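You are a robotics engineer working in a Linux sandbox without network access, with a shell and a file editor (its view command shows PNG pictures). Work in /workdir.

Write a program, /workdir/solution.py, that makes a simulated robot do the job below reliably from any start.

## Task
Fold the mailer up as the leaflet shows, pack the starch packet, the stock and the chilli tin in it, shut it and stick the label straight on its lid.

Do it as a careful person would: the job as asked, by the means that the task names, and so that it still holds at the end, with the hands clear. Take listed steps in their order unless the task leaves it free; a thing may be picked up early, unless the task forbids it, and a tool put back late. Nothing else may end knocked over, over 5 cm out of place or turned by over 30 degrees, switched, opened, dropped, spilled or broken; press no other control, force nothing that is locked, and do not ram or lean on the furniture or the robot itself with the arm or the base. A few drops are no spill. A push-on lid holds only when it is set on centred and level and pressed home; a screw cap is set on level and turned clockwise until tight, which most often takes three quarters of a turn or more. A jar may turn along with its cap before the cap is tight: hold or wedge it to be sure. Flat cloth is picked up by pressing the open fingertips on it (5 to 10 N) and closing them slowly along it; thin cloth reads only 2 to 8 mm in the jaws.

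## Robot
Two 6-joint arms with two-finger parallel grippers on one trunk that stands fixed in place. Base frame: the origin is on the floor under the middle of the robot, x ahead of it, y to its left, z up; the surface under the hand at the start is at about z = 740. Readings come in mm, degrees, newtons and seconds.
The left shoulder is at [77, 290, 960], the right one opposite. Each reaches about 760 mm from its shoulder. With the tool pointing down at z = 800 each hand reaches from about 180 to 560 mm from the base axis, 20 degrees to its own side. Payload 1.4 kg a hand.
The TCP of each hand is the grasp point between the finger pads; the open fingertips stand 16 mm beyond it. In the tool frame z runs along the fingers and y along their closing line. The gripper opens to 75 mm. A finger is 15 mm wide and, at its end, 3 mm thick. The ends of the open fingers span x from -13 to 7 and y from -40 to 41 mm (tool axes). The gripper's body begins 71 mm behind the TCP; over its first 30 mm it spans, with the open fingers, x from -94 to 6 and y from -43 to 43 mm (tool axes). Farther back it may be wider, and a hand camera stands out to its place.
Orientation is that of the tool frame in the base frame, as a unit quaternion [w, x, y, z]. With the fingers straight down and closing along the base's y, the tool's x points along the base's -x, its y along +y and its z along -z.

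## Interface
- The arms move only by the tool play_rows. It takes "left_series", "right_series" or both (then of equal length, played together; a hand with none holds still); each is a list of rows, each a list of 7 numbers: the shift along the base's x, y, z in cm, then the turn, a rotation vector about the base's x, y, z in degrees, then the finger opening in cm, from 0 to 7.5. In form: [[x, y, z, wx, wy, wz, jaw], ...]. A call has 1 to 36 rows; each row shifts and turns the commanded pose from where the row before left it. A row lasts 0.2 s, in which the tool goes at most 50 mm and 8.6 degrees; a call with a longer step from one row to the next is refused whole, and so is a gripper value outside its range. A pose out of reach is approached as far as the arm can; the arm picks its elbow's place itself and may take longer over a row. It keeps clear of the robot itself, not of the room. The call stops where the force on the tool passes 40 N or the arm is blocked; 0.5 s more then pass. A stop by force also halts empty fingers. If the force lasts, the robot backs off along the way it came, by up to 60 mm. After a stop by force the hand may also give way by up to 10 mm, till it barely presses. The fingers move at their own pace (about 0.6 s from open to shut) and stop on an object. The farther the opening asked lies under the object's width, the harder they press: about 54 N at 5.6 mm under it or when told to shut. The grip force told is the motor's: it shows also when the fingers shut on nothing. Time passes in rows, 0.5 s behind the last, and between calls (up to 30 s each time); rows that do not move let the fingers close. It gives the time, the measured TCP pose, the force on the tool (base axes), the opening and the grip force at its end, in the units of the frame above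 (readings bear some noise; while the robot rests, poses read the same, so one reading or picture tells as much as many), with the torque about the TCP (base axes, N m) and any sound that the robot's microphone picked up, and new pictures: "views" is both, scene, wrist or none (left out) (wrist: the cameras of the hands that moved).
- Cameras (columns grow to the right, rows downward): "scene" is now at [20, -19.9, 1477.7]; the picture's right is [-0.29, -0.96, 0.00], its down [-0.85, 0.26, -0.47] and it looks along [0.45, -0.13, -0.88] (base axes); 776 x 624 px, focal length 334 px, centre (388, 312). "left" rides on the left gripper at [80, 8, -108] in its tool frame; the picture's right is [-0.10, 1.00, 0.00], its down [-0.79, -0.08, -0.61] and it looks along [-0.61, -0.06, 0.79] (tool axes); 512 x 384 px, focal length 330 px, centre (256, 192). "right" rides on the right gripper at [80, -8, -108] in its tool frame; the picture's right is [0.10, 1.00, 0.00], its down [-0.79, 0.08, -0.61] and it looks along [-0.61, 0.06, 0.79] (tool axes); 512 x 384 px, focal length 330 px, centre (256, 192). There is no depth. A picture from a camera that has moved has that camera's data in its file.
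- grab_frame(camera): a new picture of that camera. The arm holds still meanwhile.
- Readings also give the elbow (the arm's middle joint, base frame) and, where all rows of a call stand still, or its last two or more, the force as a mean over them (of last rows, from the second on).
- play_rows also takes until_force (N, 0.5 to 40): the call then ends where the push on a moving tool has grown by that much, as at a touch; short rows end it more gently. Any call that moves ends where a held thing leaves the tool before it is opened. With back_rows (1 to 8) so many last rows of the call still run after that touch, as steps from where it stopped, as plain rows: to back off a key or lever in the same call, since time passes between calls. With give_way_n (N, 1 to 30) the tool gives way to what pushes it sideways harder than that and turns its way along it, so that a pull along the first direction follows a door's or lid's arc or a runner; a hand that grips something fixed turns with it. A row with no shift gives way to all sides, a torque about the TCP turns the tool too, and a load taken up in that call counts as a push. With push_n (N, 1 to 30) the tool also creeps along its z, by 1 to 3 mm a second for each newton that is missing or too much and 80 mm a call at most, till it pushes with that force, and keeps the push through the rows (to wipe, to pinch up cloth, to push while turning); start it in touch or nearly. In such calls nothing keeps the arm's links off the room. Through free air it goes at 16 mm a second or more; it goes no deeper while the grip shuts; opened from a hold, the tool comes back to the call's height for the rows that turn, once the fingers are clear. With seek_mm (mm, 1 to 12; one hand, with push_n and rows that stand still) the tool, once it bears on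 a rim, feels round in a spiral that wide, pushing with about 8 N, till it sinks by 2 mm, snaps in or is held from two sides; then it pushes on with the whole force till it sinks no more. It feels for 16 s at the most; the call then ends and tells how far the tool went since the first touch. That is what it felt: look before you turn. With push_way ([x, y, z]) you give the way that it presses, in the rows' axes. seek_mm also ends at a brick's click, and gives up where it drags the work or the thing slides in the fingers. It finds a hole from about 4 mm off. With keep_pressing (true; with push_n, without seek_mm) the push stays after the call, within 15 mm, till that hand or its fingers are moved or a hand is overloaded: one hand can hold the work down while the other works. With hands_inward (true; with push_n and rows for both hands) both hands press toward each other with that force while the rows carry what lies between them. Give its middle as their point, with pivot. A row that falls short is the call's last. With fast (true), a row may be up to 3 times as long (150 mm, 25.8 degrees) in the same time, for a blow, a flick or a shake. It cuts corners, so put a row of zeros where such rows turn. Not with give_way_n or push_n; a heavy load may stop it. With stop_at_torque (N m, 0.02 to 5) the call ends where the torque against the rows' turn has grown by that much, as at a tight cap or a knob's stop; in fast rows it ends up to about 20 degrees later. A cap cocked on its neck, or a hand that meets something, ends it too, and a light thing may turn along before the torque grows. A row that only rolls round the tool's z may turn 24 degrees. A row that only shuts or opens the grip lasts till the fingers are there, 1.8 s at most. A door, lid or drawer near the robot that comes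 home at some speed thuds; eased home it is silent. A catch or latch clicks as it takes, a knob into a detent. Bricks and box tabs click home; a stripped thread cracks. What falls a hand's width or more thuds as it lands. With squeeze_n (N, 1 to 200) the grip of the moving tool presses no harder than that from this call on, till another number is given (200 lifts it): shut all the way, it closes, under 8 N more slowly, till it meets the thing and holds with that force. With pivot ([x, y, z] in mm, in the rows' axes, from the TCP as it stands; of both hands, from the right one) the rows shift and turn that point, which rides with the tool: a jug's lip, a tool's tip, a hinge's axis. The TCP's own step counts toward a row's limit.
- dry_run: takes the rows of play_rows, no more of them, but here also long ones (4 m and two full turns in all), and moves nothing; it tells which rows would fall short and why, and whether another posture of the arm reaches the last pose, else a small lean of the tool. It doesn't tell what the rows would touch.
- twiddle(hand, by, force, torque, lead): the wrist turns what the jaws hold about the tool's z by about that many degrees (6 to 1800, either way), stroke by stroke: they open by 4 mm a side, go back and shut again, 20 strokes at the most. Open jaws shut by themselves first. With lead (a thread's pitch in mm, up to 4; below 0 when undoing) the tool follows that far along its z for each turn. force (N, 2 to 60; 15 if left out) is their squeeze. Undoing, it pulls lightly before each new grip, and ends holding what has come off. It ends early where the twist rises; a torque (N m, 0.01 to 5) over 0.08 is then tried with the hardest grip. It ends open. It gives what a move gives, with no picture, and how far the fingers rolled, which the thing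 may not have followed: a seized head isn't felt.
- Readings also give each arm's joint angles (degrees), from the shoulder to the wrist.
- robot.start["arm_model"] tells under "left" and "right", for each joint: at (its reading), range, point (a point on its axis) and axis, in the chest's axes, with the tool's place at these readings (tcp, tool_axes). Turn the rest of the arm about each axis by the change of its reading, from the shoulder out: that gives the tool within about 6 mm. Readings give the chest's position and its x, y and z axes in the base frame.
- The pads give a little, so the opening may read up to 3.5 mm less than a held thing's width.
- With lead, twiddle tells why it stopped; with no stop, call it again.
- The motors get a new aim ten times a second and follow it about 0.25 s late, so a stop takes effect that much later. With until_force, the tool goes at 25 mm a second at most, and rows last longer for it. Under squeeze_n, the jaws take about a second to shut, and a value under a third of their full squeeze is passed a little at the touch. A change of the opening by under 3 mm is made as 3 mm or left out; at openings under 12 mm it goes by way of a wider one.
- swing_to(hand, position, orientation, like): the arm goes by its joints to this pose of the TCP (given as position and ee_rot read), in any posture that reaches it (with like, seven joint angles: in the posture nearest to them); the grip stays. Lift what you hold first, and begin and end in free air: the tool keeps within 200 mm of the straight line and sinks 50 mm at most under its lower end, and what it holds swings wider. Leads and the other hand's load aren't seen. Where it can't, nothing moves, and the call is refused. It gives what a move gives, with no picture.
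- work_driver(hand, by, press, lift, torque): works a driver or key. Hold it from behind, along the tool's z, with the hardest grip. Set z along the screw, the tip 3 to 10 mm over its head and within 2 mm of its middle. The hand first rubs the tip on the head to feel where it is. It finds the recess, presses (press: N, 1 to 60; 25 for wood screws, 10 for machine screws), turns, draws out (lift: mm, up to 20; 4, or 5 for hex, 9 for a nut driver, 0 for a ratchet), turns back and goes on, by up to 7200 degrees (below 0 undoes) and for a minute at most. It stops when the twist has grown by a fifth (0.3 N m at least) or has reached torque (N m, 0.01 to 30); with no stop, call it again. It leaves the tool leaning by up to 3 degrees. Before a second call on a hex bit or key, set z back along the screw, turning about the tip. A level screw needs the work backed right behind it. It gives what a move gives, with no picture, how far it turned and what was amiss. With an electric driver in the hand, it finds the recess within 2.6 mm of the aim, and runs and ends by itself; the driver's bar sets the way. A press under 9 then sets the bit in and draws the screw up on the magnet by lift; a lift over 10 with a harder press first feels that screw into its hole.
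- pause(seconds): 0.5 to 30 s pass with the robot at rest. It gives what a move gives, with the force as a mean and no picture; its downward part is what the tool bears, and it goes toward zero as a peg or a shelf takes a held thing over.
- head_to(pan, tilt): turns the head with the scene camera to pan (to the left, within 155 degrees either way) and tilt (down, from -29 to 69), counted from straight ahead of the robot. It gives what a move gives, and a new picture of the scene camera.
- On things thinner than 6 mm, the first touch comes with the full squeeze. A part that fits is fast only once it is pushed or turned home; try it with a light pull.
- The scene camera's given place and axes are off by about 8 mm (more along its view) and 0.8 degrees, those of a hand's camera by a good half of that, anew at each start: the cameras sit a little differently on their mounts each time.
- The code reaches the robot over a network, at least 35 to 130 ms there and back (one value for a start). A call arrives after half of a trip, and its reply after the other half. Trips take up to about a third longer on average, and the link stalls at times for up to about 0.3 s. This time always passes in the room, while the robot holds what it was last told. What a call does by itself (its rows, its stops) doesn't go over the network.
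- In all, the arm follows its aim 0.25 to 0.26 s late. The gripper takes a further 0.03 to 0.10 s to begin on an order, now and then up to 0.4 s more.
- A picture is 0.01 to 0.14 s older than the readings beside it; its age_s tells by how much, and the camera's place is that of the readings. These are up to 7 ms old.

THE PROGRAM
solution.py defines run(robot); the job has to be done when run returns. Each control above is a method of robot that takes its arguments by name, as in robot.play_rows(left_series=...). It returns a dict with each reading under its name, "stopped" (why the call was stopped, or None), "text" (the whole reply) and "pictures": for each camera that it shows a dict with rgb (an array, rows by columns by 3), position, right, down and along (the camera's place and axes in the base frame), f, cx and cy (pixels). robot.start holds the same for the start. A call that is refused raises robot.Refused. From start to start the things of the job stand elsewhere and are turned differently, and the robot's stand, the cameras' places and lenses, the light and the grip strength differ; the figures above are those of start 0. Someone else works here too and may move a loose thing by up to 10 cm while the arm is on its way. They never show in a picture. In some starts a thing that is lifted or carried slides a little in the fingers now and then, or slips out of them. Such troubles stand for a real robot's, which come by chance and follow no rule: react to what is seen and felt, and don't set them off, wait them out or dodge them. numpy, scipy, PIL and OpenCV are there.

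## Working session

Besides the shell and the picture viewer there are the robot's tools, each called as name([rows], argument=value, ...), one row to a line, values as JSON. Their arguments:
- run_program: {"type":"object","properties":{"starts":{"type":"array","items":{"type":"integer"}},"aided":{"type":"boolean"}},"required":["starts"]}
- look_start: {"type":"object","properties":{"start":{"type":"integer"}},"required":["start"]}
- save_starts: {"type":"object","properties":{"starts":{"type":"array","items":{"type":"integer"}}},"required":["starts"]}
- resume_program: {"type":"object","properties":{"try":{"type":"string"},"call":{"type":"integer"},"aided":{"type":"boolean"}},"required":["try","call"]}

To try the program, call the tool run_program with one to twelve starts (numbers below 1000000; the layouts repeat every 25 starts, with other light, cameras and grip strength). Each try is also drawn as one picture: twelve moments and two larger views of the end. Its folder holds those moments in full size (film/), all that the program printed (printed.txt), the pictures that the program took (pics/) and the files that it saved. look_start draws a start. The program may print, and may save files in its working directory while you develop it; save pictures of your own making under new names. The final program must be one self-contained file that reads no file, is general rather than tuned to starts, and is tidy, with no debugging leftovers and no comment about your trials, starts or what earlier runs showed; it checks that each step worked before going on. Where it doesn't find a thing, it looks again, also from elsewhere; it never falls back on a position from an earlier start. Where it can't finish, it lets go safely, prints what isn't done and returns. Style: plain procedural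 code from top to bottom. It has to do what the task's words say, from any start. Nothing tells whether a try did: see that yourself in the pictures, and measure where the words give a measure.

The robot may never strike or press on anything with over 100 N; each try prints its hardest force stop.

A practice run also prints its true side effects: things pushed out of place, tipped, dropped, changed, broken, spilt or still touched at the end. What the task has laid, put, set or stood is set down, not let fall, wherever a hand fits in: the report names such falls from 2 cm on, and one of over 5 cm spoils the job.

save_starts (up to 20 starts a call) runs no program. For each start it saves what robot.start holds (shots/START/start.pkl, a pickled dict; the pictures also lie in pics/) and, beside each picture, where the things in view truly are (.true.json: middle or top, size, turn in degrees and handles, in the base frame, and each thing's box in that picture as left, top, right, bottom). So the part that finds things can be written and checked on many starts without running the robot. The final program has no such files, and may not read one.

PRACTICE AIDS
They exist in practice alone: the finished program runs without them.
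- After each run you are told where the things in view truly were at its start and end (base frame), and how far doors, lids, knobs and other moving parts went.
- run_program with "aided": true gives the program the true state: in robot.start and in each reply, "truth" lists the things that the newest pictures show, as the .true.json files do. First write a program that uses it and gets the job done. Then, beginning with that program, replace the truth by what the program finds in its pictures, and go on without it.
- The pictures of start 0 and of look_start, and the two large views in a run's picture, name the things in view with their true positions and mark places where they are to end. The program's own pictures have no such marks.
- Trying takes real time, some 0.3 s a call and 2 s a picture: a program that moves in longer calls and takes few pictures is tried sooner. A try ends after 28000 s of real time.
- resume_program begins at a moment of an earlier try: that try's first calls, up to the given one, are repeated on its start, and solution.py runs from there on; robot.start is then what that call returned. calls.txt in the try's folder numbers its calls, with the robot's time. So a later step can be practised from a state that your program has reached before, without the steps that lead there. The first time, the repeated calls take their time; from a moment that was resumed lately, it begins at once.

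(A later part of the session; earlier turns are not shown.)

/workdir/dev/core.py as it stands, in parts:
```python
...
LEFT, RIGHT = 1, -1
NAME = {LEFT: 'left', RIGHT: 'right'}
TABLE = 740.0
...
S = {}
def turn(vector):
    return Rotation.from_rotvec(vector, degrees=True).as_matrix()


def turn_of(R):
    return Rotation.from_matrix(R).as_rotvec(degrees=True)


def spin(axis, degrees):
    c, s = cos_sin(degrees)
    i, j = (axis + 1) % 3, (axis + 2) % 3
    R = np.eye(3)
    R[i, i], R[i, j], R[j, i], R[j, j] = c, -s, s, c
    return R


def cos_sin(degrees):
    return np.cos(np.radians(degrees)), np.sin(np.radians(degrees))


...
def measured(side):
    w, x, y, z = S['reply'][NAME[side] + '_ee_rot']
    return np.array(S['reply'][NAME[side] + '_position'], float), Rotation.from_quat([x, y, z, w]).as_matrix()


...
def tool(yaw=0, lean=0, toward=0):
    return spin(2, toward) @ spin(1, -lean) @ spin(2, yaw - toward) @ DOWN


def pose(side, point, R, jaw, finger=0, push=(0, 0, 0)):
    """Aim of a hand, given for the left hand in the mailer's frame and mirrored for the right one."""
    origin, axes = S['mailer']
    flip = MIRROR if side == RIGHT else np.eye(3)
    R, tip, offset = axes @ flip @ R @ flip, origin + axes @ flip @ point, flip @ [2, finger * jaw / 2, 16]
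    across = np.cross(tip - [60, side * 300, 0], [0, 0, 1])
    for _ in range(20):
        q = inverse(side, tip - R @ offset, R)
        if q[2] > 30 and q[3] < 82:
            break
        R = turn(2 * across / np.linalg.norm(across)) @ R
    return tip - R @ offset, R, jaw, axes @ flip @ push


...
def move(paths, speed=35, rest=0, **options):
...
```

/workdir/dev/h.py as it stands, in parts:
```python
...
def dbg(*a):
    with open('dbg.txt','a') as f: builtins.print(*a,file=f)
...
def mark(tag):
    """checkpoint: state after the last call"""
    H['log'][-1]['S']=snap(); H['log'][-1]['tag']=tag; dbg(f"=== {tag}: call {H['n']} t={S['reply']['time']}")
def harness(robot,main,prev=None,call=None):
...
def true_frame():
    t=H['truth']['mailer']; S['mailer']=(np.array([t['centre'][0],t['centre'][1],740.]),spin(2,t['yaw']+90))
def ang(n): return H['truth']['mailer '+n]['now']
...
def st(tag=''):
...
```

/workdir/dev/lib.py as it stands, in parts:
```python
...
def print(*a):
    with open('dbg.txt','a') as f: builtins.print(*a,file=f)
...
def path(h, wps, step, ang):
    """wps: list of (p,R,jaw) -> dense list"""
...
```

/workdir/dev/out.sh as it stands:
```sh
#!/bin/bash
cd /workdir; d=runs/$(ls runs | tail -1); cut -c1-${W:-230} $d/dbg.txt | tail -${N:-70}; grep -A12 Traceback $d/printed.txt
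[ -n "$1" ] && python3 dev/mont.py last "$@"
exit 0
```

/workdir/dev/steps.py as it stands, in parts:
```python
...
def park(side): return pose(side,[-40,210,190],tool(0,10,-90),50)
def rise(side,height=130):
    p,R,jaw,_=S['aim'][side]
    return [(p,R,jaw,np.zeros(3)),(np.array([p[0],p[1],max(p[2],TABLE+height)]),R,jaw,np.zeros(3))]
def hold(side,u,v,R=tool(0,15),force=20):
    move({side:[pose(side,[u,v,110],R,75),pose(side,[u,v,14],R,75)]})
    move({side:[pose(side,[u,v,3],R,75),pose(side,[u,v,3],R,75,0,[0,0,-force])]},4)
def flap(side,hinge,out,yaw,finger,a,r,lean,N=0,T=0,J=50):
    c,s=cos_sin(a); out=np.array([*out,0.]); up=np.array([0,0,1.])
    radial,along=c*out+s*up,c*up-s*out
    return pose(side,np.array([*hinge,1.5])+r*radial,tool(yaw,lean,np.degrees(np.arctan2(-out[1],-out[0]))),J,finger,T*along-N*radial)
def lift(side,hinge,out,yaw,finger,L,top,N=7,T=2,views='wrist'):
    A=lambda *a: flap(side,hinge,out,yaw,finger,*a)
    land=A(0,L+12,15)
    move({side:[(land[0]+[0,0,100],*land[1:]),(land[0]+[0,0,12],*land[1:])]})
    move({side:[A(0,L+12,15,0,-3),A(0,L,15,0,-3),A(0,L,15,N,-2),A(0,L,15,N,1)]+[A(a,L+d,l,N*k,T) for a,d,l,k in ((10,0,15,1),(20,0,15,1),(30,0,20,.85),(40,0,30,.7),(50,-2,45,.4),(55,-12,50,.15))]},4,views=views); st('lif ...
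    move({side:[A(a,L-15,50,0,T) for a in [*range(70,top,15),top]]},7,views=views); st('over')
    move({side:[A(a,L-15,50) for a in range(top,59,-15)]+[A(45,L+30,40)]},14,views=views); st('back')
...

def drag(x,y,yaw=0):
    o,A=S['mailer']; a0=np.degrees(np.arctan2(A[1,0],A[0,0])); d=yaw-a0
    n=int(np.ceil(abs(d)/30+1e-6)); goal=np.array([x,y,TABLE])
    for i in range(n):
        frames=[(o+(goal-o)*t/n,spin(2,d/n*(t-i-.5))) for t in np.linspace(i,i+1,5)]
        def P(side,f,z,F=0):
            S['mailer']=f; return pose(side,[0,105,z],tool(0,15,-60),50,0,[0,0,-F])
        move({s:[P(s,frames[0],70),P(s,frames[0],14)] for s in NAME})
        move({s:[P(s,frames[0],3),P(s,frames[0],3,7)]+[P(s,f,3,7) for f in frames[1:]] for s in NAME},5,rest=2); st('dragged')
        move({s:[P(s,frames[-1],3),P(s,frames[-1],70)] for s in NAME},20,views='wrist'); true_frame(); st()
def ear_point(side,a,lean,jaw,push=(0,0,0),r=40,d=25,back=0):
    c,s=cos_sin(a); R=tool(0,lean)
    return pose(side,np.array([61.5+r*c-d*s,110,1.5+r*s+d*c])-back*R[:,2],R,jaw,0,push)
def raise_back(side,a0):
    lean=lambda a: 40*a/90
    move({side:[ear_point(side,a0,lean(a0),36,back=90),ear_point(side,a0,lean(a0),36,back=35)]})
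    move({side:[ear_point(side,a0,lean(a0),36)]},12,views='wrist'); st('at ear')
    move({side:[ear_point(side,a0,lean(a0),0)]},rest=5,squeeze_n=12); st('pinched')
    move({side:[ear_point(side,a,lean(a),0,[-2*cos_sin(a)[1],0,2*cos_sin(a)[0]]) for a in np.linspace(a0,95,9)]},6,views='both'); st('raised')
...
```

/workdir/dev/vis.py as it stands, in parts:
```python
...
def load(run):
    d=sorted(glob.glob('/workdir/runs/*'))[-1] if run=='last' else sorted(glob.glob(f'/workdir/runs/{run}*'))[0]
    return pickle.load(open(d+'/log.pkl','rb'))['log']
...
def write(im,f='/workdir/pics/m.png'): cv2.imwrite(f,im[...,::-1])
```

View /workdir/pics/m.png

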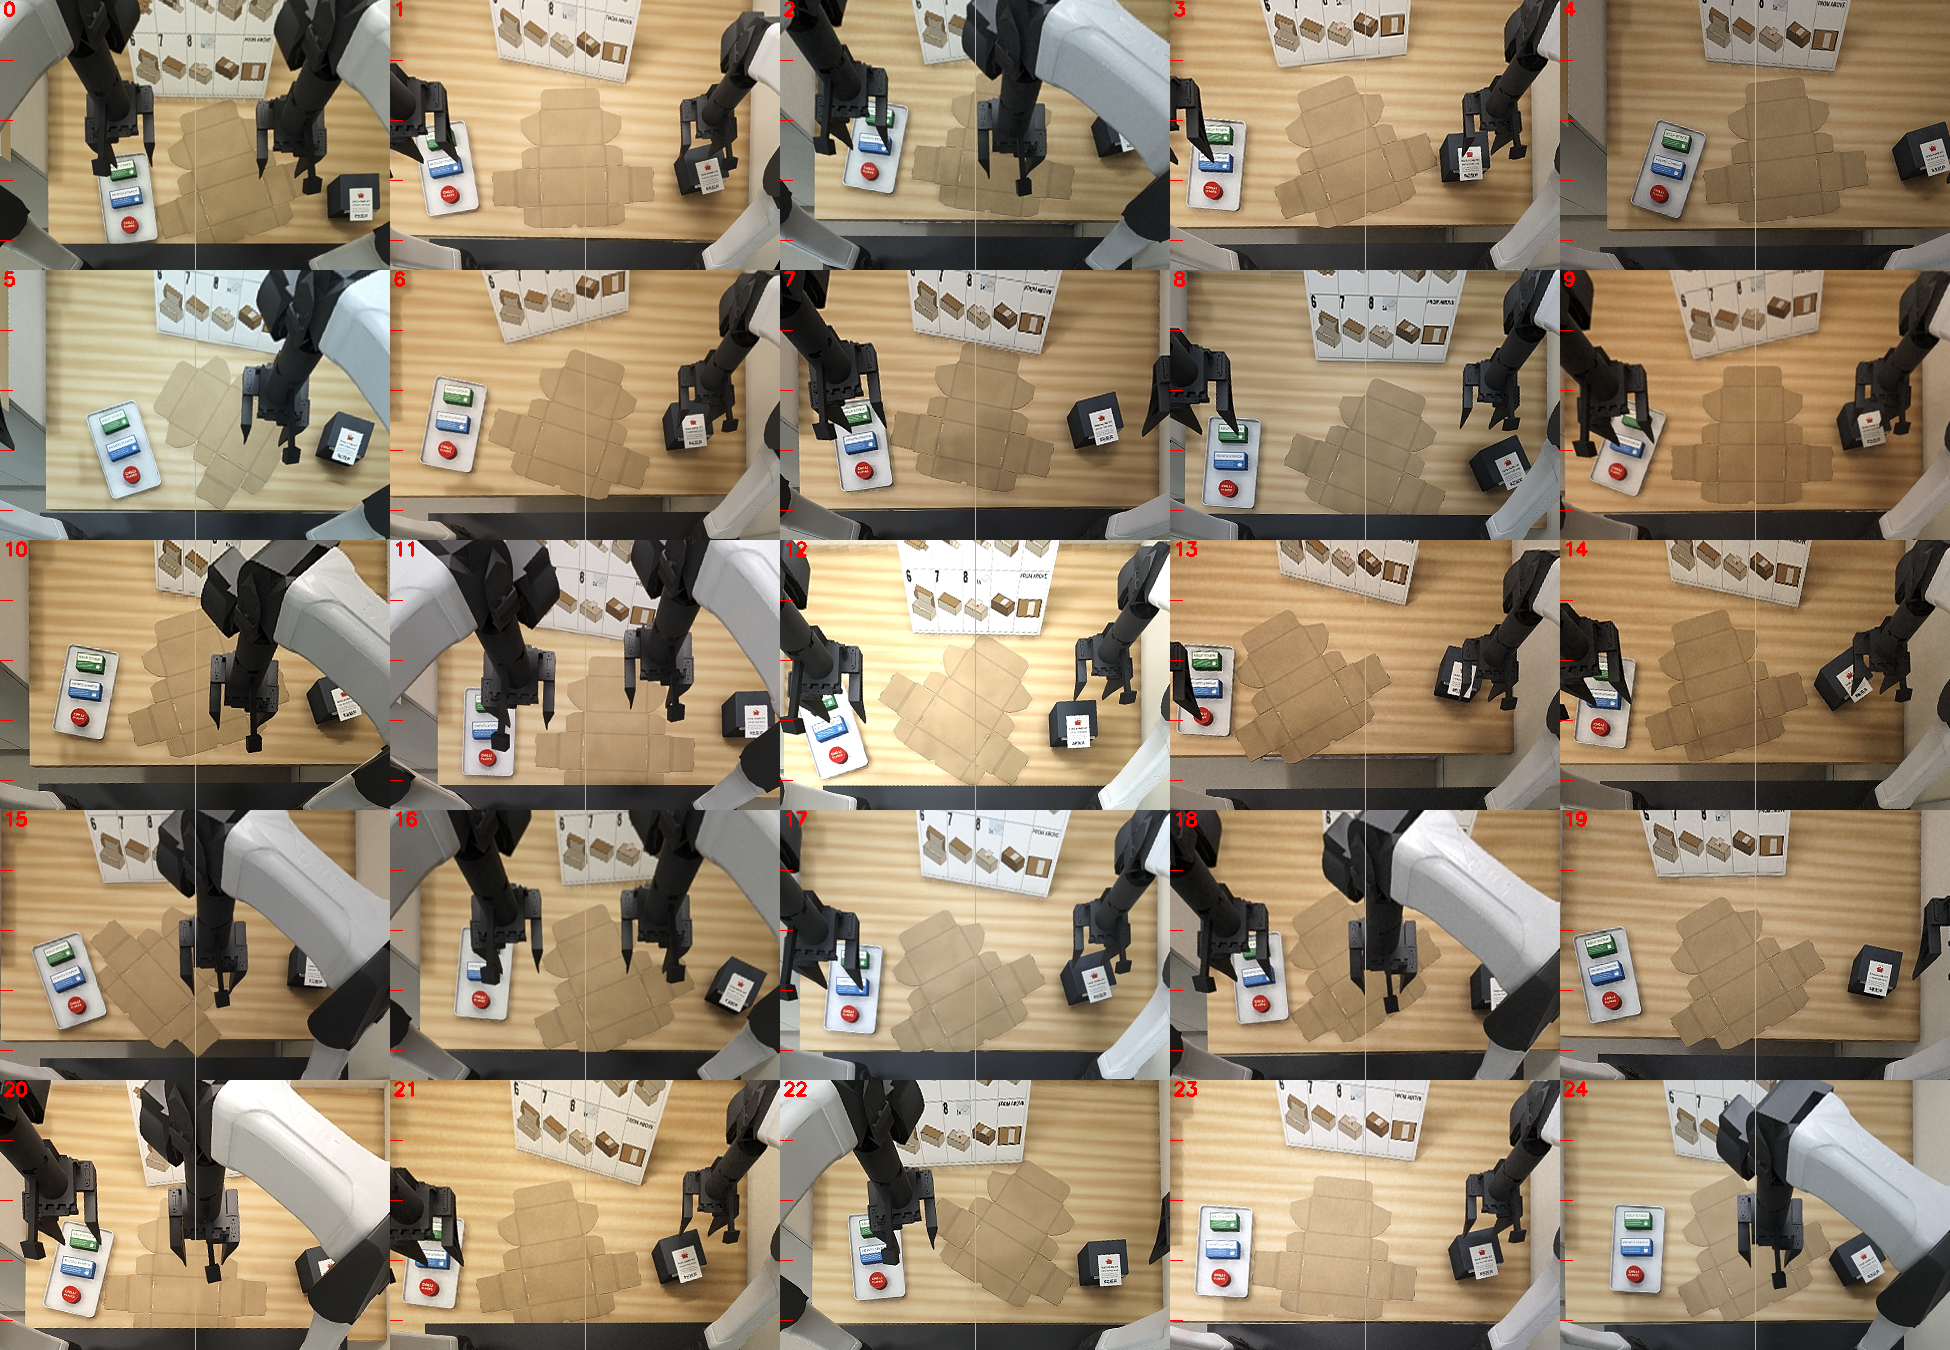

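```bash
cd /workdir; dev/out.sh _ -c 4 -s 0.6 | tail -1; ls runs/021_start2/pics/*.png | xargs -n1 basename | tr '\n' ' '
```

```text
/workdir/runs/021_start2 15
029_left.png 029_right.png 029_scene.png 034_right.png 037_right.png 037_scene.png 040_left.png 040_right.png 040_scene.png 047_left.png 048_left.png 050_left.png 053_left.png 053_right.png 053_scene.png 
```

View /workdir/pics/m.png

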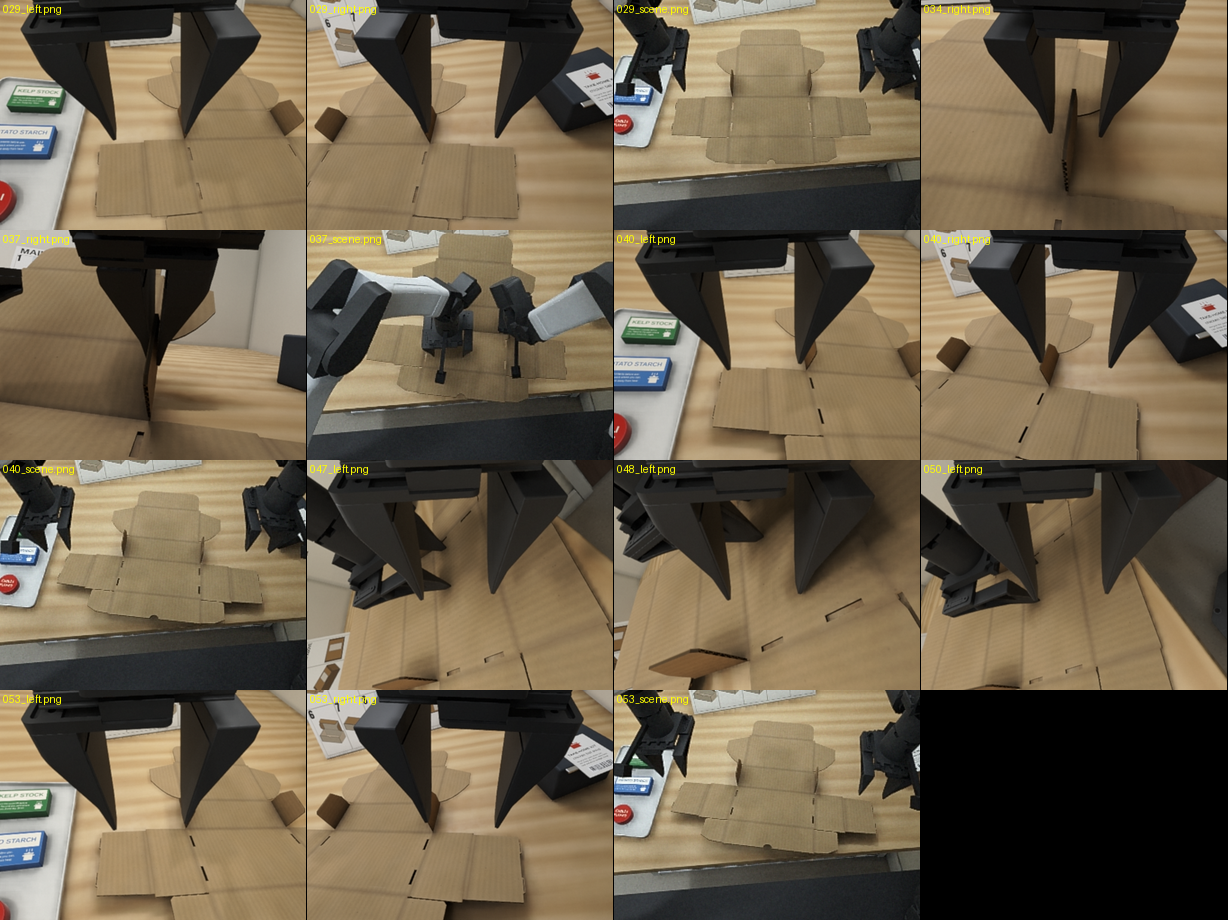

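```bash
cd /workdir; python3 - <<'E'
import sys; sys.path.insert(0,'dev')
import pickle
L=pickle.load(open('runs/021_start2/log.pkl','rb'))['log']
for e in L:
    r=e['r']
    if 24<=e['n']<=28 or e['n'] in(32,33): print(e['n'],r['time'],r['right_width'],r['right_finger_force'],r['right_ft_torque'],r['left_position'],r['left_wrist_force'])
print(L[24]['r']['text'][:900])
E
```

```text
24 70.1 34.9 0.1 [0.02, 0.06, 0.05] [373.8, -3.3, 759.0] [0.0, 3.3, 25.2]
25 73.7 2.9 12.2 [0.05, -0.04, -0.11] [373.9, -3.5, 759.0] [-0.6, 3.3, 25.3]
26 77.7 3.2 14.3 [0.18, -0.04, -0.25] [363.5, -5.7, 758.4] [-0.9, 2.0, 25.6]
27 79.5 4.0 14.1 [0.06, -0.15, -0.42] [363.5, -5.7, 758.4] [-0.3, 1.9, 23.8]
28 81.2 36.0 0.0 [0.02, -0.02, 0.01] [363.5, -5.8, 758.3] [-1.1, 1.9, 26.8]
32 94.6 74.9 0.0 [0.13, -0.04, -0.03] [276.3, 40.9, 776.4] [-1.2, 0.7, 1.4]
33 102.3 74.9 0.0 [-0.05, 0.03, -0.12] [310.1, 33.1, 826.2] [-0.3, 0.5, 2.4]
time: 73.7
left_position: [373.9, -3.5, 759.0]
left_ee_rot: [0.117, 0.042, 0.992, -0.013]
left_wrist_force: [-0.6, 3.3, 25.3]
left_mean force: [-0.49, 2.98, 24.9]
left_ft_torque: [-0.79, 0.08, -0.06]
left_width: 74.9
left_finger_force: 0.0
left_joint angles: [43.5, 46.7, 0.0, 90.0, 32.1, 97.7, 37.9]
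left_elbow: [214.0, 154.0, 1141.0]
right_position: [489.0, -162.1, 780.6]
right_ee_rot: [-0.003, 0.048, 0.999, 0.001]
right_wrist_force: [-2.4, -0.9, 1.5]
right_mean force: [-0.92, -0.35, 0.75]
right_ft_torque: [0.05, -0.04, -0.11]
right_width: 2.9
right_finger_force: 12.2
right_joint angles: [15.7, 60.6, 0.0, 59.1, 60.6, 89.7, 21.2]
right_elbow: [300.9, -232.0, 1089.9]
right joints allow a turn about the tool's z of: [100.0, -140.0]
chest position: [-0.4, 0.1, 960.0]
chest axes: [[1.0, 0.0, 0.0003], [0.0, 1.0, -0.0001], [-0.0003, 0.0001, 1.0]]
head pan, tilt: [-5.1, 59.1]
```

```bash
cd /workdir
python3 - <<'E'
s=open('dev/core.py').read()
s=s.replace("    across = np.cross(tip - [60, side * 300, 0], [0, 0, 1])\n","")
s=s.replace("R = turn(2 * across / np.linalg.norm(across)) @ R","R = turn(-2 * axes[:, 1]) @ R")
open('dev/core.py','w').write(s)
s=open('dev/steps.py').read()
s=s[:s.index('def raise_back')]+'''
def swung(aim,point,vector,jaw=None,push=(0,0,0)):
    o,A=S['mailer']; c=o+A@point; R=turn(A@vector)
    return c+R@(aim[0]-c),R@aim[1],aim[2] if jaw is None else jaw,A@push
def backed(aim,d,jaw=None): return aim[0]-d*aim[1][:,2],aim[1],aim[2] if jaw is None else jaw,np.zeros(3)
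def pinch(side,aim,jaw=36,far=80):
    move({side:[backed(aim,far,jaw),backed(aim,35,jaw)]})
    move({side:[backed(aim,0,jaw)]+[backed(aim,0,0)]*4},12,squeeze_n=200); st('pinched')
def let_go(side,jaw=36,far=80):
    aim=S['aim'][side]; move({side:[backed(aim,0,jaw)]*3+[backed(aim,far,jaw)]},20)
def tilt_back_wall(side,by,press=2):
    aim=S['aim'][side]
    move({side:[swung(aim,[61.5,0,1.5],[0,-a,0],None,[0,0,-press]) for a in np.linspace(0,by,7)]},8,views='wrist'); st('tilted')
def carry(x,y,yaw=0):
    o,A=S['mailer']; a0=np.degrees(np.arctan2(A[1,0],A[0,0])); goal=np.array([x,y,TABLE])
    def moved(aim,t,up):
        R=spin(2,t*(yaw-a0)); return o+t*(goal-o)+R@(aim[0]-o)+[0,0,up],R@aim[1],0,np.zeros(3)
    move({s:[moved(S['aim'][s],t,up) for t,up in ((0,3),(.33,3),(.67,3),(1,3),(1,0))] for s in NAME},10,views='wrist')
    S['mailer']=goal,spin(2,yaw); st('carried')
def back_wall(x,y):
    pinch(LEFT,ear_point(LEFT,0,0,0)); tilt_back_wall(LEFT,48)
    pinch(RIGHT,ear_point(RIGHT,48,0,0)); carry(x,y)
    let_go(LEFT); tilt_back_wall(RIGHT,47); tilt_back_wall(RIGHT,-47); let_go(RIGHT)
def front_wall():
    hold(RIGHT,25,45); st('hold')
    lift(LEFT,(-61.5,70),(-1,0),-90,-1,72,172)
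    move({s:rise(s) for s in NAME})
def look(tag):
    move({s:rise(s)+[park(s)] for s in NAME},views='both'); st(); true_frame(); mark(tag)
'''+s[s.index('def drag'):]
open('dev/steps.py','w').write(s)
E
cat > solution.py <<'E'
import sys; sys.path.insert(0,'/workdir/dev')
from steps import *
def run(robot): harness(robot,main,'020',20)
def main():
    back_wall(415,-30); look('back raised')
    front_wall(); look('front wall')
E
```

```text
(no output)
```

resume_program(try="020_start2", call=20, aided=true)

```text
start 2: the program ran to its end; ended at 124 s after 19 calls; force stops 0; side effects: none; picture: runs/022_start2/film.png
truly, at the start (base frame, mm): mailer middle [405.0, -50.0, 741.0], turned -97.0 degrees; starch packet middle [488.0, 336.0, 754.0], turned -97.0 degrees; mailer inside top [409.0, -51.0, 743.0], turned -97.0 degrees; stock middle [575.0, 320.0, 754.0], turned -97.0 degrees; chilli tin middle [398.0, 352.0, 754.0], turned -100.0 degrees; label middle [483.0, -454.0, 815.0], turned -75.0 degrees; mailer front wall middle [308.0, -38.0, 741.0], turned to 0.0 degrees (shut 90.0, open 0.0); mailer right front ear middle [292.0, -174.0, 741.0], turned to -0.0 degrees (shut 90.0, open 0.0); mailer left inner wall middle [434.0, 177.0, 741.0], turned to 0.0 degrees (shut 90.0, open 0.0); mailer left front ear middle [327.0, 99.0, 741.0], turned to -0.0 degrees (shut 90.0, open 0.0); mailer left wall top middle [429.0, 138.0, 741.0], turned to 0.0 degrees (shut 90.0, open 0.0); mailer left outer wall middle [424.0, 99.0, 741.0], turned to 0.0 degrees (shut 90.0, open 0.0); mailer right outer wall middle [386.0, -199.0, 741.0], turned to 0.0 degrees (shut 90.0, open 0.0); white goods tray middle [485.0, 337.0, 747.0], turned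 -100.0 degrees; mailer right wall top middle [381.0, -239.0, 741.0], turned to 0.0 degrees (shut 90.0, open 0.0); mailer back wall middle [502.0, -63.0, 741.0], turned to -0.0 degrees (shut 90.0, open 0.0)
truly, at the end (base frame, mm): mailer middle [411.0, -29.0, 742.0], turned -90.0 degrees; starch packet middle [488.0, 336.0, 754.0], turned -97.0 degrees; mailer inside top [415.0, -29.0, 743.0], turned -90.0 degrees; stock middle [575.0, 320.0, 754.0], turned -97.0 degrees; chilli tin middle [398.0, 352.0, 754.0], turned -100.0 degrees; label middle [483.0, -454.0, 815.0], turned -75.0 degrees; mailer left inner wall middle [410.0, 200.0, 742.0], turned to -0.0 degrees (shut 90.0, open 0.0); mailer left wall top middle [410.0, 161.0, 742.0], turned to 0.0 degrees (shut 90.0, open 0.0); mailer right inner wall middle [412.0, -258.0, 742.0], turned to -0.0 degrees (shut 90.0, open 0.0); mailer right wall top middle [411.0, -219.0, 742.0], turned to 0.0 degrees (shut 90.0, open 0.0); mailer left outer wall middle [410.0, 121.0, 742.0], turned to 0.0 degrees (shut 90.0, open 0.0); mailer right outer wall middle [411.0, -179.0, 742.0], turned to 0.0 degrees (shut 90.0, open 0.0); mailer left back ear middle [483.0, 81.0, 785.0], turned to 90.6 degrees (shut 90.0, open 0.0); mailer right back ear middle [484.0, -139.0, 785.0], turned to 89.3 degrees (shut 90.0, open 0.0); mailer right front ear middle [314.0, -167.0, 742.0], turned to 0.0 degrees (shut 90.0, open 0.0); mailer left front ear middle [313.0, 109.0, 742.0], turned to 0.4 degrees (shut 90.0, open 0.0)
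truly, parts that move: mailer front wall turns from 90 (shut) to 0 (open) degrees: 0 at the start, 0 to 0.9 on the way, 0 at the end; mailer right front ear turns from 90 (shut) to 0 (open) degrees: -0 at the start, -0 to -0 on the way, 0 at the end; mailer left inner wall turns from 90 (shut) to 0 (open) degrees: 0 at the start, 0 to 0 on the way, -0 at the end; mailer left front ear turns from 90 (shut) to 0 (open) degrees: -0 at the start, -0 to 0.5 on the way, 0.4 at the end; mailer left wall top turns from 90 (shut) to 0 (open) degrees: 0 at the start, 0 to 0 on the way, 0 at the end; mailer left outer wall turns from 90 (shut) to 0 (open) degrees: 0 at the start, 0 to 0.3 on the way, 0 at the end; mailer right outer wall turns from 90 (shut) to 0 (open) degrees: 0 at the start, 0 to 0 on the way, 0 at the end; mailer right wall top turns from 90 (shut) to 0 (open) degrees: 0 at the start, 0 to 0 on the way, 0 at the end
```

```bash
cd /workdir; dev/out.sh _ -c 5 -s 0.55
```

```text
#22 pinched L[101 111 25]e[-1 1 -1]F[-1 1 1]w2 R[ -41 -213 188]e[-1 -3 -2]F[3 0 1]w50 M[396 -39 742]-96,0 LBE=92 RBE=90?
#23 tilted L[ 69 109 49]e[ 0 -1 1]F[ 1 -2 2]w2 R[ -41 -213 188]e[-1 -3 -2]F[3 0 1]w50 M[395 -39 741]-96,0 BW=48 LBE=92 RBE=90?
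#25 pinched L[ 69 108 49]e[-1 -2 1]F[1 0 1]w2 R[ 68 -106 48]e[-2 4 0]F[0 0 3]w2 M[395 -40 741]-96,0 BW=48 LBE=92 L=-1 RBE=88 RLW=-1
#26 carried L[ 70 106 50]e[ 0 -4 2]F[-2 0 2]w2 R[ 70 -109 50]e[0 1 2]F[-3 -2 2]w2 M[414 -30 742]-90,1 BW=47 LBE=91 L=-1 RBE=89 RLW=-1
#28 tilted L[ 4 109 94]e[ 0 -1 1]F[ 2 -1 -1]w36 R[ 34 -109 44]e[1 1 5]F[3 0 3]w2 M[413 -30 743]-90,1 BW=92 LBE=91 L=-1 RBE=89 RLW=-1
#29 tilted L[ 4 109 94]e[ 0 -1 1]F[ 2 -2 0]w36 R[ 70 -109 48]e[0 1 0]F[-7 -1 2]w2 M[410 -29 741]-90,0 BW=46 LBE=91 L=-1 RBE=89 RLW=-1
#31  L[-39 210 191]e[1 0 1]F[-2 0 -2]w50 R[ -38 -213 191]e[ 2 -3 1]F[2 0 0]w50 M[410 -29 741]-90,0 BW=37? LBE=91 L=-1? RBE=89 RLW=-1?
=== back raised: call 31 t=89.9
#33 hold L[-34 209 191]e[1 0 1]F[-2 0 0]w50 R[ 17 -46 1]e[-8 -1 -2]F[-1 0 25]w75 M[410 -29 741]-90,0 BW=37 LBE=91 L=-1 RBE=89 RLW=-1
#35 lifted L[-75 70 73]e[4 0 4]F[0 0 2]w50 R[ 17 -46 1]e[-8 -1 -2]F[-1 -1 25]w75 M[411 -29 741]-90,0 BW=37 LBE=91 L=-1? RBE=89 RLW=-1?
#36 over L[ 8 71 26]e[-3 1 -3]F[-2 2 4]w50 R[ 17 -46 1]e[-8 -1 -2]F[-2 -1 25]w75 M[411 -29 741]-90,0 BW=37 LBE=91 L=-1? RBE=89 RLW=-1?
#37 back L[-113 69 90]e[ 1 -1 1]F[ 0 3 -2]w50 R[ 17 -46 1]e[-8 -1 -2]F[-1 -1 25]w75 M[411 -29 741]-90,0 BW=37 LBE=91 L=-1 RBE=89 RLW=-1?
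#39  L[-39 210 188]e[ 1 0 -2]F[-6 0 -1]w50 R[ -40 -207 189]e[ 0 3 -1]F[-1 1 -1]w50 M[411 -29 742]-90,0 BW=37? LBE=91 L=-1? RBE=89 RLW=-1?
=== front wall: call 39 t=123.6
/workdir/runs/022_start2 17
```

```bash
cd /workdir; cat > solution.py <<'E'
import sys; sys.path.insert(0,'/workdir/dev')
from steps import *
def run(robot): harness(robot,main,'022',33)
def main():
    side=LEFT; L=72
    A=lambda *a: flap(side,(-61.5,70),(-1,0),-90,-1,*a)
    def s2(t):
        p,R=measured(side); o,M=S['mailer']; dbg('   tip',M.T@(p+R@[2,-25,16]-o),'rerr',turn_of(R@S['aim'][side][1].T)); st(t)
    for N,T in ((7,2),(12,3)):
        land=A(0,L+12,15)
        move({side:[(land[0]+[0,0,100],*land[1:]),(land[0]+[0,0,12],*land[1:])]}); s2('hover')
        move({side:[A(0,L+12,15,0,-3)]},4,views='wrist'); s2('down')
        move({side:[A(0,L,15,0,-3),A(0,L,15,N,-2)]},4,views='wrist'); s2('push')
        move({side:[A(0,L,15,N,1),A(5,L,15,N,T)]},4,views='wrist'); s2('5')
        move({side:[A(15,L,15,N,T)]},4,views='wrist'); s2('15')
        if ang('front wall')>5: break
E
```

```text
(no output)
```

resume_program(try="022_start2", call=33, aided=true)

```text
start 2: the program ran to its end; ended at 115 s after 10 calls; force stops 1, the hardest at 40 N; side effects: kit box is still touched; picture: runs/023_start2/film.png
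truly, at the start (base frame, mm): mailer middle [405.0, -50.0, 741.0], turned -97.0 degrees; starch packet middle [488.0, 336.0, 754.0], turned -97.0 degrees; mailer inside top [409.0, -51.0, 743.0], turned -97.0 degrees; stock middle [575.0, 320.0, 754.0], turned -97.0 degrees; chilli tin middle [398.0, 352.0, 754.0], turned -100.0 degrees; label middle [483.0, -454.0, 815.0], turned -75.0 degrees; mailer front wall middle [308.0, -38.0, 741.0], turned to 0.0 degrees (shut 90.0, open 0.0); mailer right front ear middle [292.0, -174.0, 741.0], turned to -0.0 degrees (shut 90.0, open 0.0); mailer left inner wall middle [434.0, 177.0, 741.0], turned to 0.0 degrees (shut 90.0, open 0.0); mailer left front ear middle [327.0, 99.0, 741.0], turned to -0.0 degrees (shut 90.0, open 0.0); mailer left wall top middle [429.0, 138.0, 741.0], turned to 0.0 degrees (shut 90.0, open 0.0); mailer left outer wall middle [424.0, 99.0, 741.0], turned to 0.0 degrees (shut 90.0, open 0.0); mailer right outer wall middle [386.0, -199.0, 741.0], turned to 0.0 degrees (shut 90.0, open 0.0); white goods tray middle [485.0, 337.0, 747.0], turned -100.0 degrees; mailer right wall top middle [381.0, -239.0, 741.0], turned to 0.0 degrees (shut 90.0, open 0.0); mailer back wall middle [502.0, -63.0, 741.0], turned to -0.0 degrees (shut 90.0, open 0.0)
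truly, at the end (base frame, mm): mailer middle [427.0, -28.0, 742.0], turned -95.0 degrees; mailer inside top [431.0, -29.0, 743.0], turned -95.0 degrees; label middle [483.0, -454.0, 815.0], turned -75.0 degrees; mailer front wall middle [330.0, -19.0, 742.0], turned to -0.0 degrees (shut 90.0, open 0.0); mailer back wall middle [518.0, -37.0, 762.0], turned to 34.4 degrees (shut 90.0, open 0.0); mailer right outer wall middle [413.0, -177.0, 742.0], turned to 0.0 degrees (shut 90.0, open 0.0); mailer left front ear middle [344.0, 118.0, 742.0], turned to 0.4 degrees (shut 90.0, open 0.0); mailer left outer wall middle [441.0, 121.0, 742.0], turned to 0.0 degrees (shut 90.0, open 0.0); mailer right front ear middle [318.0, -156.0, 742.0], turned to 0.0 degrees (shut 90.0, open 0.0); mailer right wall top middle [409.0, -217.0, 742.0], turned to -0.0 degrees (shut 90.0, open 0.0); mailer left back ear middle [512.0, 74.0, 784.0], turned to 90.5 degrees (shut 90.0, open 0.0); mailer lid middle [598.0, -45.0, 816.0], turned to -1.1 degrees (shut 90.0, open 0.0); mailer right inner wall middle [405.0, -256.0, 742.0], turned to -0.0 degrees (shut 90.0, open 0.0); mailer right lid wing middle [586.0, -173.0, 815.0], turned to -1.1 degrees (shut 90.0, open 0.0); mailer left lid wing middle [610.0, 84.0, 816.0], turned to 0.1 degrees (shut 90.0, open 0.0); mailer tuck flap middle [675.0, -52.0, 867.0], turned to -0.0 degrees (shut 90.0, open 0.0)
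truly, parts that move: mailer front wall turns from 90 (shut) to 0 (open) degrees: 0 at the start, 0 to 5.1 on the way, -0 at the end; mailer right front ear turns from 90 (shut) to 0 (open) degrees: -0 at the start, -0 to -0 on the way, 0 at the end; mailer left inner wall turns from 90 (shut) to 0 (open) degrees: 0 at the start, 0 to 0 on the way, -0 at the end; mailer left front ear turns from 90 (shut) to 0 (open) degrees: -0 at the start, -0 to 0.5 on the way, 0.4 at the end; mailer left wall top turns from 90 (shut) to 0 (open) degrees: 0 at the start, 0 to 0 on the way, 0 at the end; mailer left outer wall turns from 90 (shut) to 0 (open) degrees: 0 at the start, 0 to 0.3 on the way, 0 at the end; mailer right outer wall turns from 90 (shut) to 0 (open) degrees: 0 at the start, 0 to 0.3 on the way, 0 at the end; mailer right wall top turns from 90 (shut) to 0 (open) degrees: 0 at the start, 0 to 0 on the way, -0 at the end
```

```bash
cd /workdir; W=120 dev/out.sh left -c 3 -s 0.9 -r 1:
```

```text
   tip [-145.1   69.1   15.1] rerr [-0.   0.1 -0.3]
#34 hover L[-121 69 22]e[ 0 -1 2]F[1 0 2]w50 R[ 17 -46 1]e[-8 -1 -2]F[-3 -2 24]w75 M[410 -29 741]-90,0 BW=37 LBE=91 L=-1
   tip [-149.2   75.4    1.9] rerr [ 0.9  0.8 -0.4]
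#35 down L[-125 75 8]e[-4 5 0]F[0 0 6]w50 R[ 17 -46 1]e[-8 -1 -2]F[-1 -2 26]w75 M[410 -29 741]-90,0 BW=37 LBE=91 L=-1 RB
   tip [-135.2   73.6    2.6] rerr [ 0.8  1.1 -0.3]
#36 push L[-111 73 9]e[-2 3 1]F[-9 4 2]w51 R[ 17 -46 1]e[-8 -1 -2]F[-2 -1 24]w75 M[411 -29 741]-90,0 BW=37 LBE=91 L=-1 R
   tip [-133.8   73.6    9.6] rerr [ 0.7  1.  -0.2]
#37 5 L[-110 73 16]e[0 3 1]F[-6 0 -4]w51 R[ 18 -46 1]e[-7 -1 -2]F[-1 -1 25]w75 M[411 -29 741]-90,0 BW=37 FW=5 LBE=91 L=-
   tip [-99.5  59.8  33.8] rerr [-2.5 -6.2  0.5]
#38 15 L[-76 60 43]e[ 31 -10 16]F[ 0 0 -1]w50 R[ 18 -46 1]e[-7 -1 -2]F[-1 -1 24]w75 M[411 -29 741]-90,0 BW=37 LBE=91 L=-
   tip [-145.4   71.2   14.3] rerr [ 0.2 -0.6 -0.2]
#39 hover L[-121 71 21]e[0 1 1]F[0 2 2]w50 R[ 18 -46 1]e[-7 -1 -2]F[-2 -1 26]w75 M[411 -29 741]-90,0 BW=37 LBE=91 L=-1 R
   tip [-149.4   74.7    1.6] rerr [0.7 0.3 0. ]
#40 down L[-125 75 8]e[-4 5 0]F[-1 1 7]w50 R[ 18 -46 1]e[-7 -1 -2]F[-1 -1 25]w75 M[411 -29 741]-90,0 BW=37 LBE=91 L=-1 R
#41 STOPPED stopped in row 10 (right hand): the force on the tool passed its limit at 40 N (the readings are from after 
   tip [-137.2   73.9    2.4] rerr [0. 0. 0.]
#41 push L[-113 74 8]e[0 0 0]F[-1 -1 2]w50 R[ 22 -45 4]e[0 0 0]F[1 1 1]w75 M[415 -29 741]-91,0 BW=36 LBE=91 L=-1 RBE=89 
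   tip [-68.9  50.5  33.7] rerr [ -4.  -13.7   1.3]
#42 5 L[-47 52 46]e[ 62 -18 31]F[ 0 1 -2]w50 R[ 22 -45 5]e[1 0 0]F[0 0 1]w75 M[427 -28 742]-95,0 BW=34 LBE=90 L=-1 RBE=8
   tip [-65.7  52.5  42.9] rerr [ -3.4 -13.2   1.3]
#43 15 L[-44 54 55]e[ 63 -16 28]F[ 0 0 -2]w50 R[ 22 -45 5]e[1 0 0]F[0 0 1]w75 M[427 -28 742]-95,0 BW=34 LBE=90 L=-1 RBE=
/workdir/runs/023_start2 7
```

View /workdir/pics/m.png

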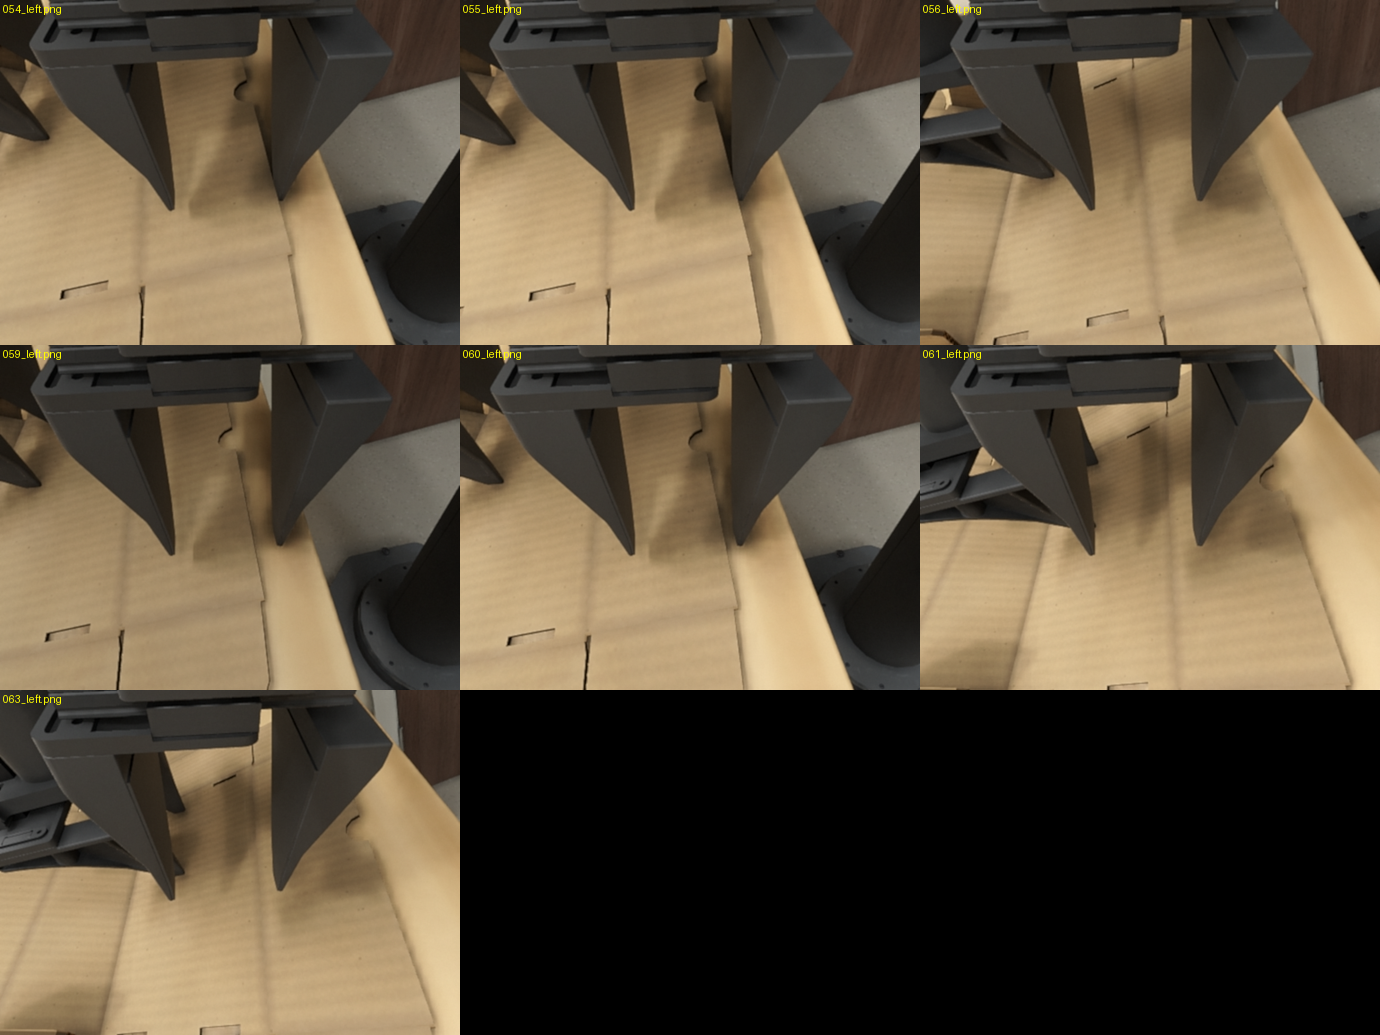

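```bash
cd /workdir
python3 - <<'E'
s=open('dev/steps.py').read()
a=s.index('def front_wall'); b=s.index('def look')
s=s[:a]+'''def front_wall():
    pinch(LEFT,ear_point(LEFT,38,35,0)); tilt_back_wall(LEFT,-22)
    P=lambda u,z,lean=30: pose(RIGHT,[u,80,z],tool(-90,lean,0),60,-1)
    move({RIGHT:[P(-135,130,15),P(-140,30,15)]}); move({RIGHT:[P(-105,25)]},10,views='both'); st('under')
    tilt_back_wall(LEFT,8); let_go(LEFT); move({LEFT:rise(LEFT)},views='both'); st('let go')
    hold(LEFT,48,52,tool(0,5),jaw=60); st('hold')
    A=lambda *a: flap(RIGHT,(-61.5,80),(-1,0),-90,-1,*a,J=60)
    move({RIGHT:[A(50,52,35,0,2),A(70,55,42,0,3)]+[A(a,56,50,0,3) for a in (90,110,130,150,165)]+[A(173,56,50,0,6)]},7,views='both'); st('over')
    move({RIGHT:[A(a,56,50) for a in (150,130,110,90)]+[A(70,60,45),A(60,110,30)]},14,views='wrist'); st('back')
'''+s[b:]
s=s.replace("def hold(side,u,v,R=tool(0,15),force=20):","def hold(side,u,v,R=tool(0,15),force=20,jaw=75):").replace("R,75),pose(side,[u,v,14],R,75)]})","R,jaw),pose(side,[u,v,14],R,jaw)]})").replace("[u,v,3],R,75),pose(side,[u,v,3],R,75,0","[u,v,3],R,jaw),pose(side,[u,v,3],R,jaw,0")
s+='''
def front_ear(side):
    hold(-side,0,60); st('hold')
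    def A(a,r=36,J=46,z=38):
        c,s=cos_sin(a); return pose(side,[-61.5+r*s-4*c,110+r*c+4*s,z],tool(-90,25,-90),J,1)
    move({side:[A(-25,z=130),A(-25)]})
    move({side:[A(a) for a in (0,30,60,90,110,130)]},7,views='both'); st('swept')
    C=lambda u,J,z=38: pose(side,[u,84,z],tool(-90,25,-90),J)
    move({side:[C(-55,36),C(-56,24),C(-59,12),C(-60,0),C(-60,0)]},7,rest=3,views='wrist'); st('pinched')
    move({side:[C(-52,36)]*2+[C(-52,36,110)]},14,views='wrist'); st('left')
'''
open('dev/steps.py','w').write(s)
E
cat > solution.py <<'E'
import sys; sys.path.insert(0,'/workdir/dev')
from steps import *
def run(robot): harness(robot,main,'022',31)
def main():
    front_wall(); look('front wall')
    if ang('front wall')<70: return
    front_ear(LEFT); look('left front ear')
    front_ear(RIGHT); look('right front ear')
E
```

```text
(no output)
```

resume_program(try="022_start2", call=31, aided=true)

```text
start 2: the program ran to its end; ended at 124 s after 8 calls; force stops 0; side effects: none; picture: runs/024_start2/film.png
truly, at the start (base frame, mm): mailer middle [405.0, -50.0, 741.0], turned -97.0 degrees; starch packet middle [488.0, 336.0, 754.0], turned -97.0 degrees; mailer inside top [409.0, -51.0, 743.0], turned -97.0 degrees; stock middle [575.0, 320.0, 754.0], turned -97.0 degrees; chilli tin middle [398.0, 352.0, 754.0], turned -100.0 degrees; label middle [483.0, -454.0, 815.0], turned -75.0 degrees; mailer front wall middle [308.0, -38.0, 741.0], turned to 0.0 degrees (shut 90.0, open 0.0); mailer right front ear middle [292.0, -174.0, 741.0], turned to -0.0 degrees (shut 90.0, open 0.0); mailer left inner wall middle [434.0, 177.0, 741.0], turned to 0.0 degrees (shut 90.0, open 0.0); mailer left front ear middle [327.0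, 99.0, 741.0], turned to -0.0 degrees (shut 90.0, open 0.0); mailer left wall top middle [429.0, 138.0, 741.0], turned to 0.0 degrees (shut 90.0, open 0.0); mailer left outer wall middle [424.0, 99.0, 741.0], turned to 0.0 degrees (shut 90.0, open 0.0); mailer right outer wall middle [386.0, -199.0, 741.0], turned to 0.0 degrees (shut 90.0, open 0.0); white goods tray middle [485.0, 337.0, 747.0], turned -100.0 degrees; mailer right wall top middle [381.0, -239.0, 741.0], turned to 0.0 degrees (shut 90.0, open 0.0); mailer back wall middle [502.0, -63.0, 741.0], turned to -0.0 degrees (shut 90.0, open 0.0)
truly, at the end (base frame, mm): mailer middle [411.0, -29.0, 741.0], turned -90.0 degrees; starch packet middle [488.0, 336.0, 754.0], turned -97.0 degrees; mailer inside top [415.0, -29.0, 743.0], turned -90.0 degrees; stock middle [575.0, 320.0, 754.0], turned -97.0 degrees; chilli tin middle [398.0, 352.0, 754.0], turned -100.0 degrees; label middle [483.0, -454.0, 815.0], turned -75.0 degrees; mailer left inner wall middle [411.0, 201.0, 742.0], turned to -0.0 degrees (shut 90.0, open 0.0); mailer left wall top middle [411.0, 161.0, 742.0], turned to 0.0 degrees (shut 90.0, open 0.0); mailer right inner wall middle [411.0, -258.0, 742.0], turned to -0.0 degrees (shut 90.0, open 0.0); mailer right wall top middle [411.0, -218.0, 742.0], turned to 0.0 degrees (shut 90.0, open 0.0); mailer left outer wall middle [411.0, 121.0, 742.0], turned to 0.1 degrees (shut 90.0, open 0.0); mailer right outer wall middle [411.0, -179.0, 742.0], turned to 0.0 degrees (shut 90.0, open 0.0); mailer left back ear middle [484.0, 81.0, 785.0], turned to 90.6 degrees (shut 90.0, open 0.0); mailer right back ear middle [484.0, -139.0, 785.0], turned to 89.3 degrees (shut 90.0, open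 0.0); mailer left front ear middle [314.0, 109.0, 742.0], turned to 0.4 degrees (shut 90.0, open 0.0); mailer right front ear middle [314.0, -166.0, 742.0], turned to 0.0 degrees (shut 90.0, open 0.0)
truly, parts that move: mailer front wall turns from 90 (shut) to 0 (open) degrees: 0 at the start, 0 to 0.9 on the way, 0 at the end; mailer right front ear turns from 90 (shut) to 0 (open) degrees: -0 at the start, -0 to -0 on the way, 0 at the end; mailer left inner wall turns from 90 (shut) to 0 (open) degrees: 0 at the start, 0 to 0 on the way, -0 at the end; mailer left front ear turns from 90 (shut) to 0 (open) degrees: -0 at the start, -0 to 0.5 on the way, 0.4 at the end; mailer left wall top turns from 90 (shut) to 0 (open) degrees: 0 at the start, 0 to 0 on the way, 0 at the end; mailer left outer wall turns from 90 (shut) to 0 (open) degrees: 0 at the start, 0 to 0.3 on the way, 0.1 at the end; mailer right outer wall turns from 90 (shut) to 0 (open) degrees: 0 at the start, 0 to 0 on the way, 0 at the end; mailer right wall top turns from 90 (shut) to 0 (open) degrees: 0 at the start, 0 to 0 on the way, 0 at the end
```

```bash
cd /workdir; dev/out.sh _ -c 5 -s 0.55
```

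```text
#33 hold L[-33 209 191]e[2 0 1]F[-2 0 -1]w50 R[ 18 -45 1]e[-7 0 -2]F[-2 -2 25]w75 M[410 -29 741]-90,0 BW=37 LBE=91 L=-1 RBE=89 RLW=-1
#35 lifted L[-75 70 74]e[5 0 4]F[-2 0 2]w50 R[ 19 -45 1]e[-6 0 -2]F[-1 -1 26]w75 M[411 -29 741]-90,0 BW=37 LBE=91 L=-1? RBE=89 RLW=-1?
#36 over L[ 9 72 26]e[-2 2 -3]F[-2 3 3]w50 R[ 19 -45 1]e[-6 0 -2]F[-3 -1 26]w75 M[411 -29 741]-90,0 BW=37 LBE=91 L=-1? RBE=89 RLW=-1?
#37 back L[-114 69 90]e[ 1 -1 0]F[ 0 1 -2]w50 R[ 19 -45 1]e[-6 0 -2]F[-2 0 25]w75 M[411 -29 741]-90,0 BW=37 LBE=91 L=-1 RBE=89 RLW=-1?
#39  L[-39 210 189]e[ 1 0 -1]F[-2 0 1]w50 R[ -39 -206 191]e[1 4 1]F[ 0 0 -2]w50 M[411 -29 741]-90,0 BW=37? LBE=91 L=-1? RBE=89 RLW=-1?
=== front wall: call 39 t=123.7
/workdir/runs/024_start2 9
```

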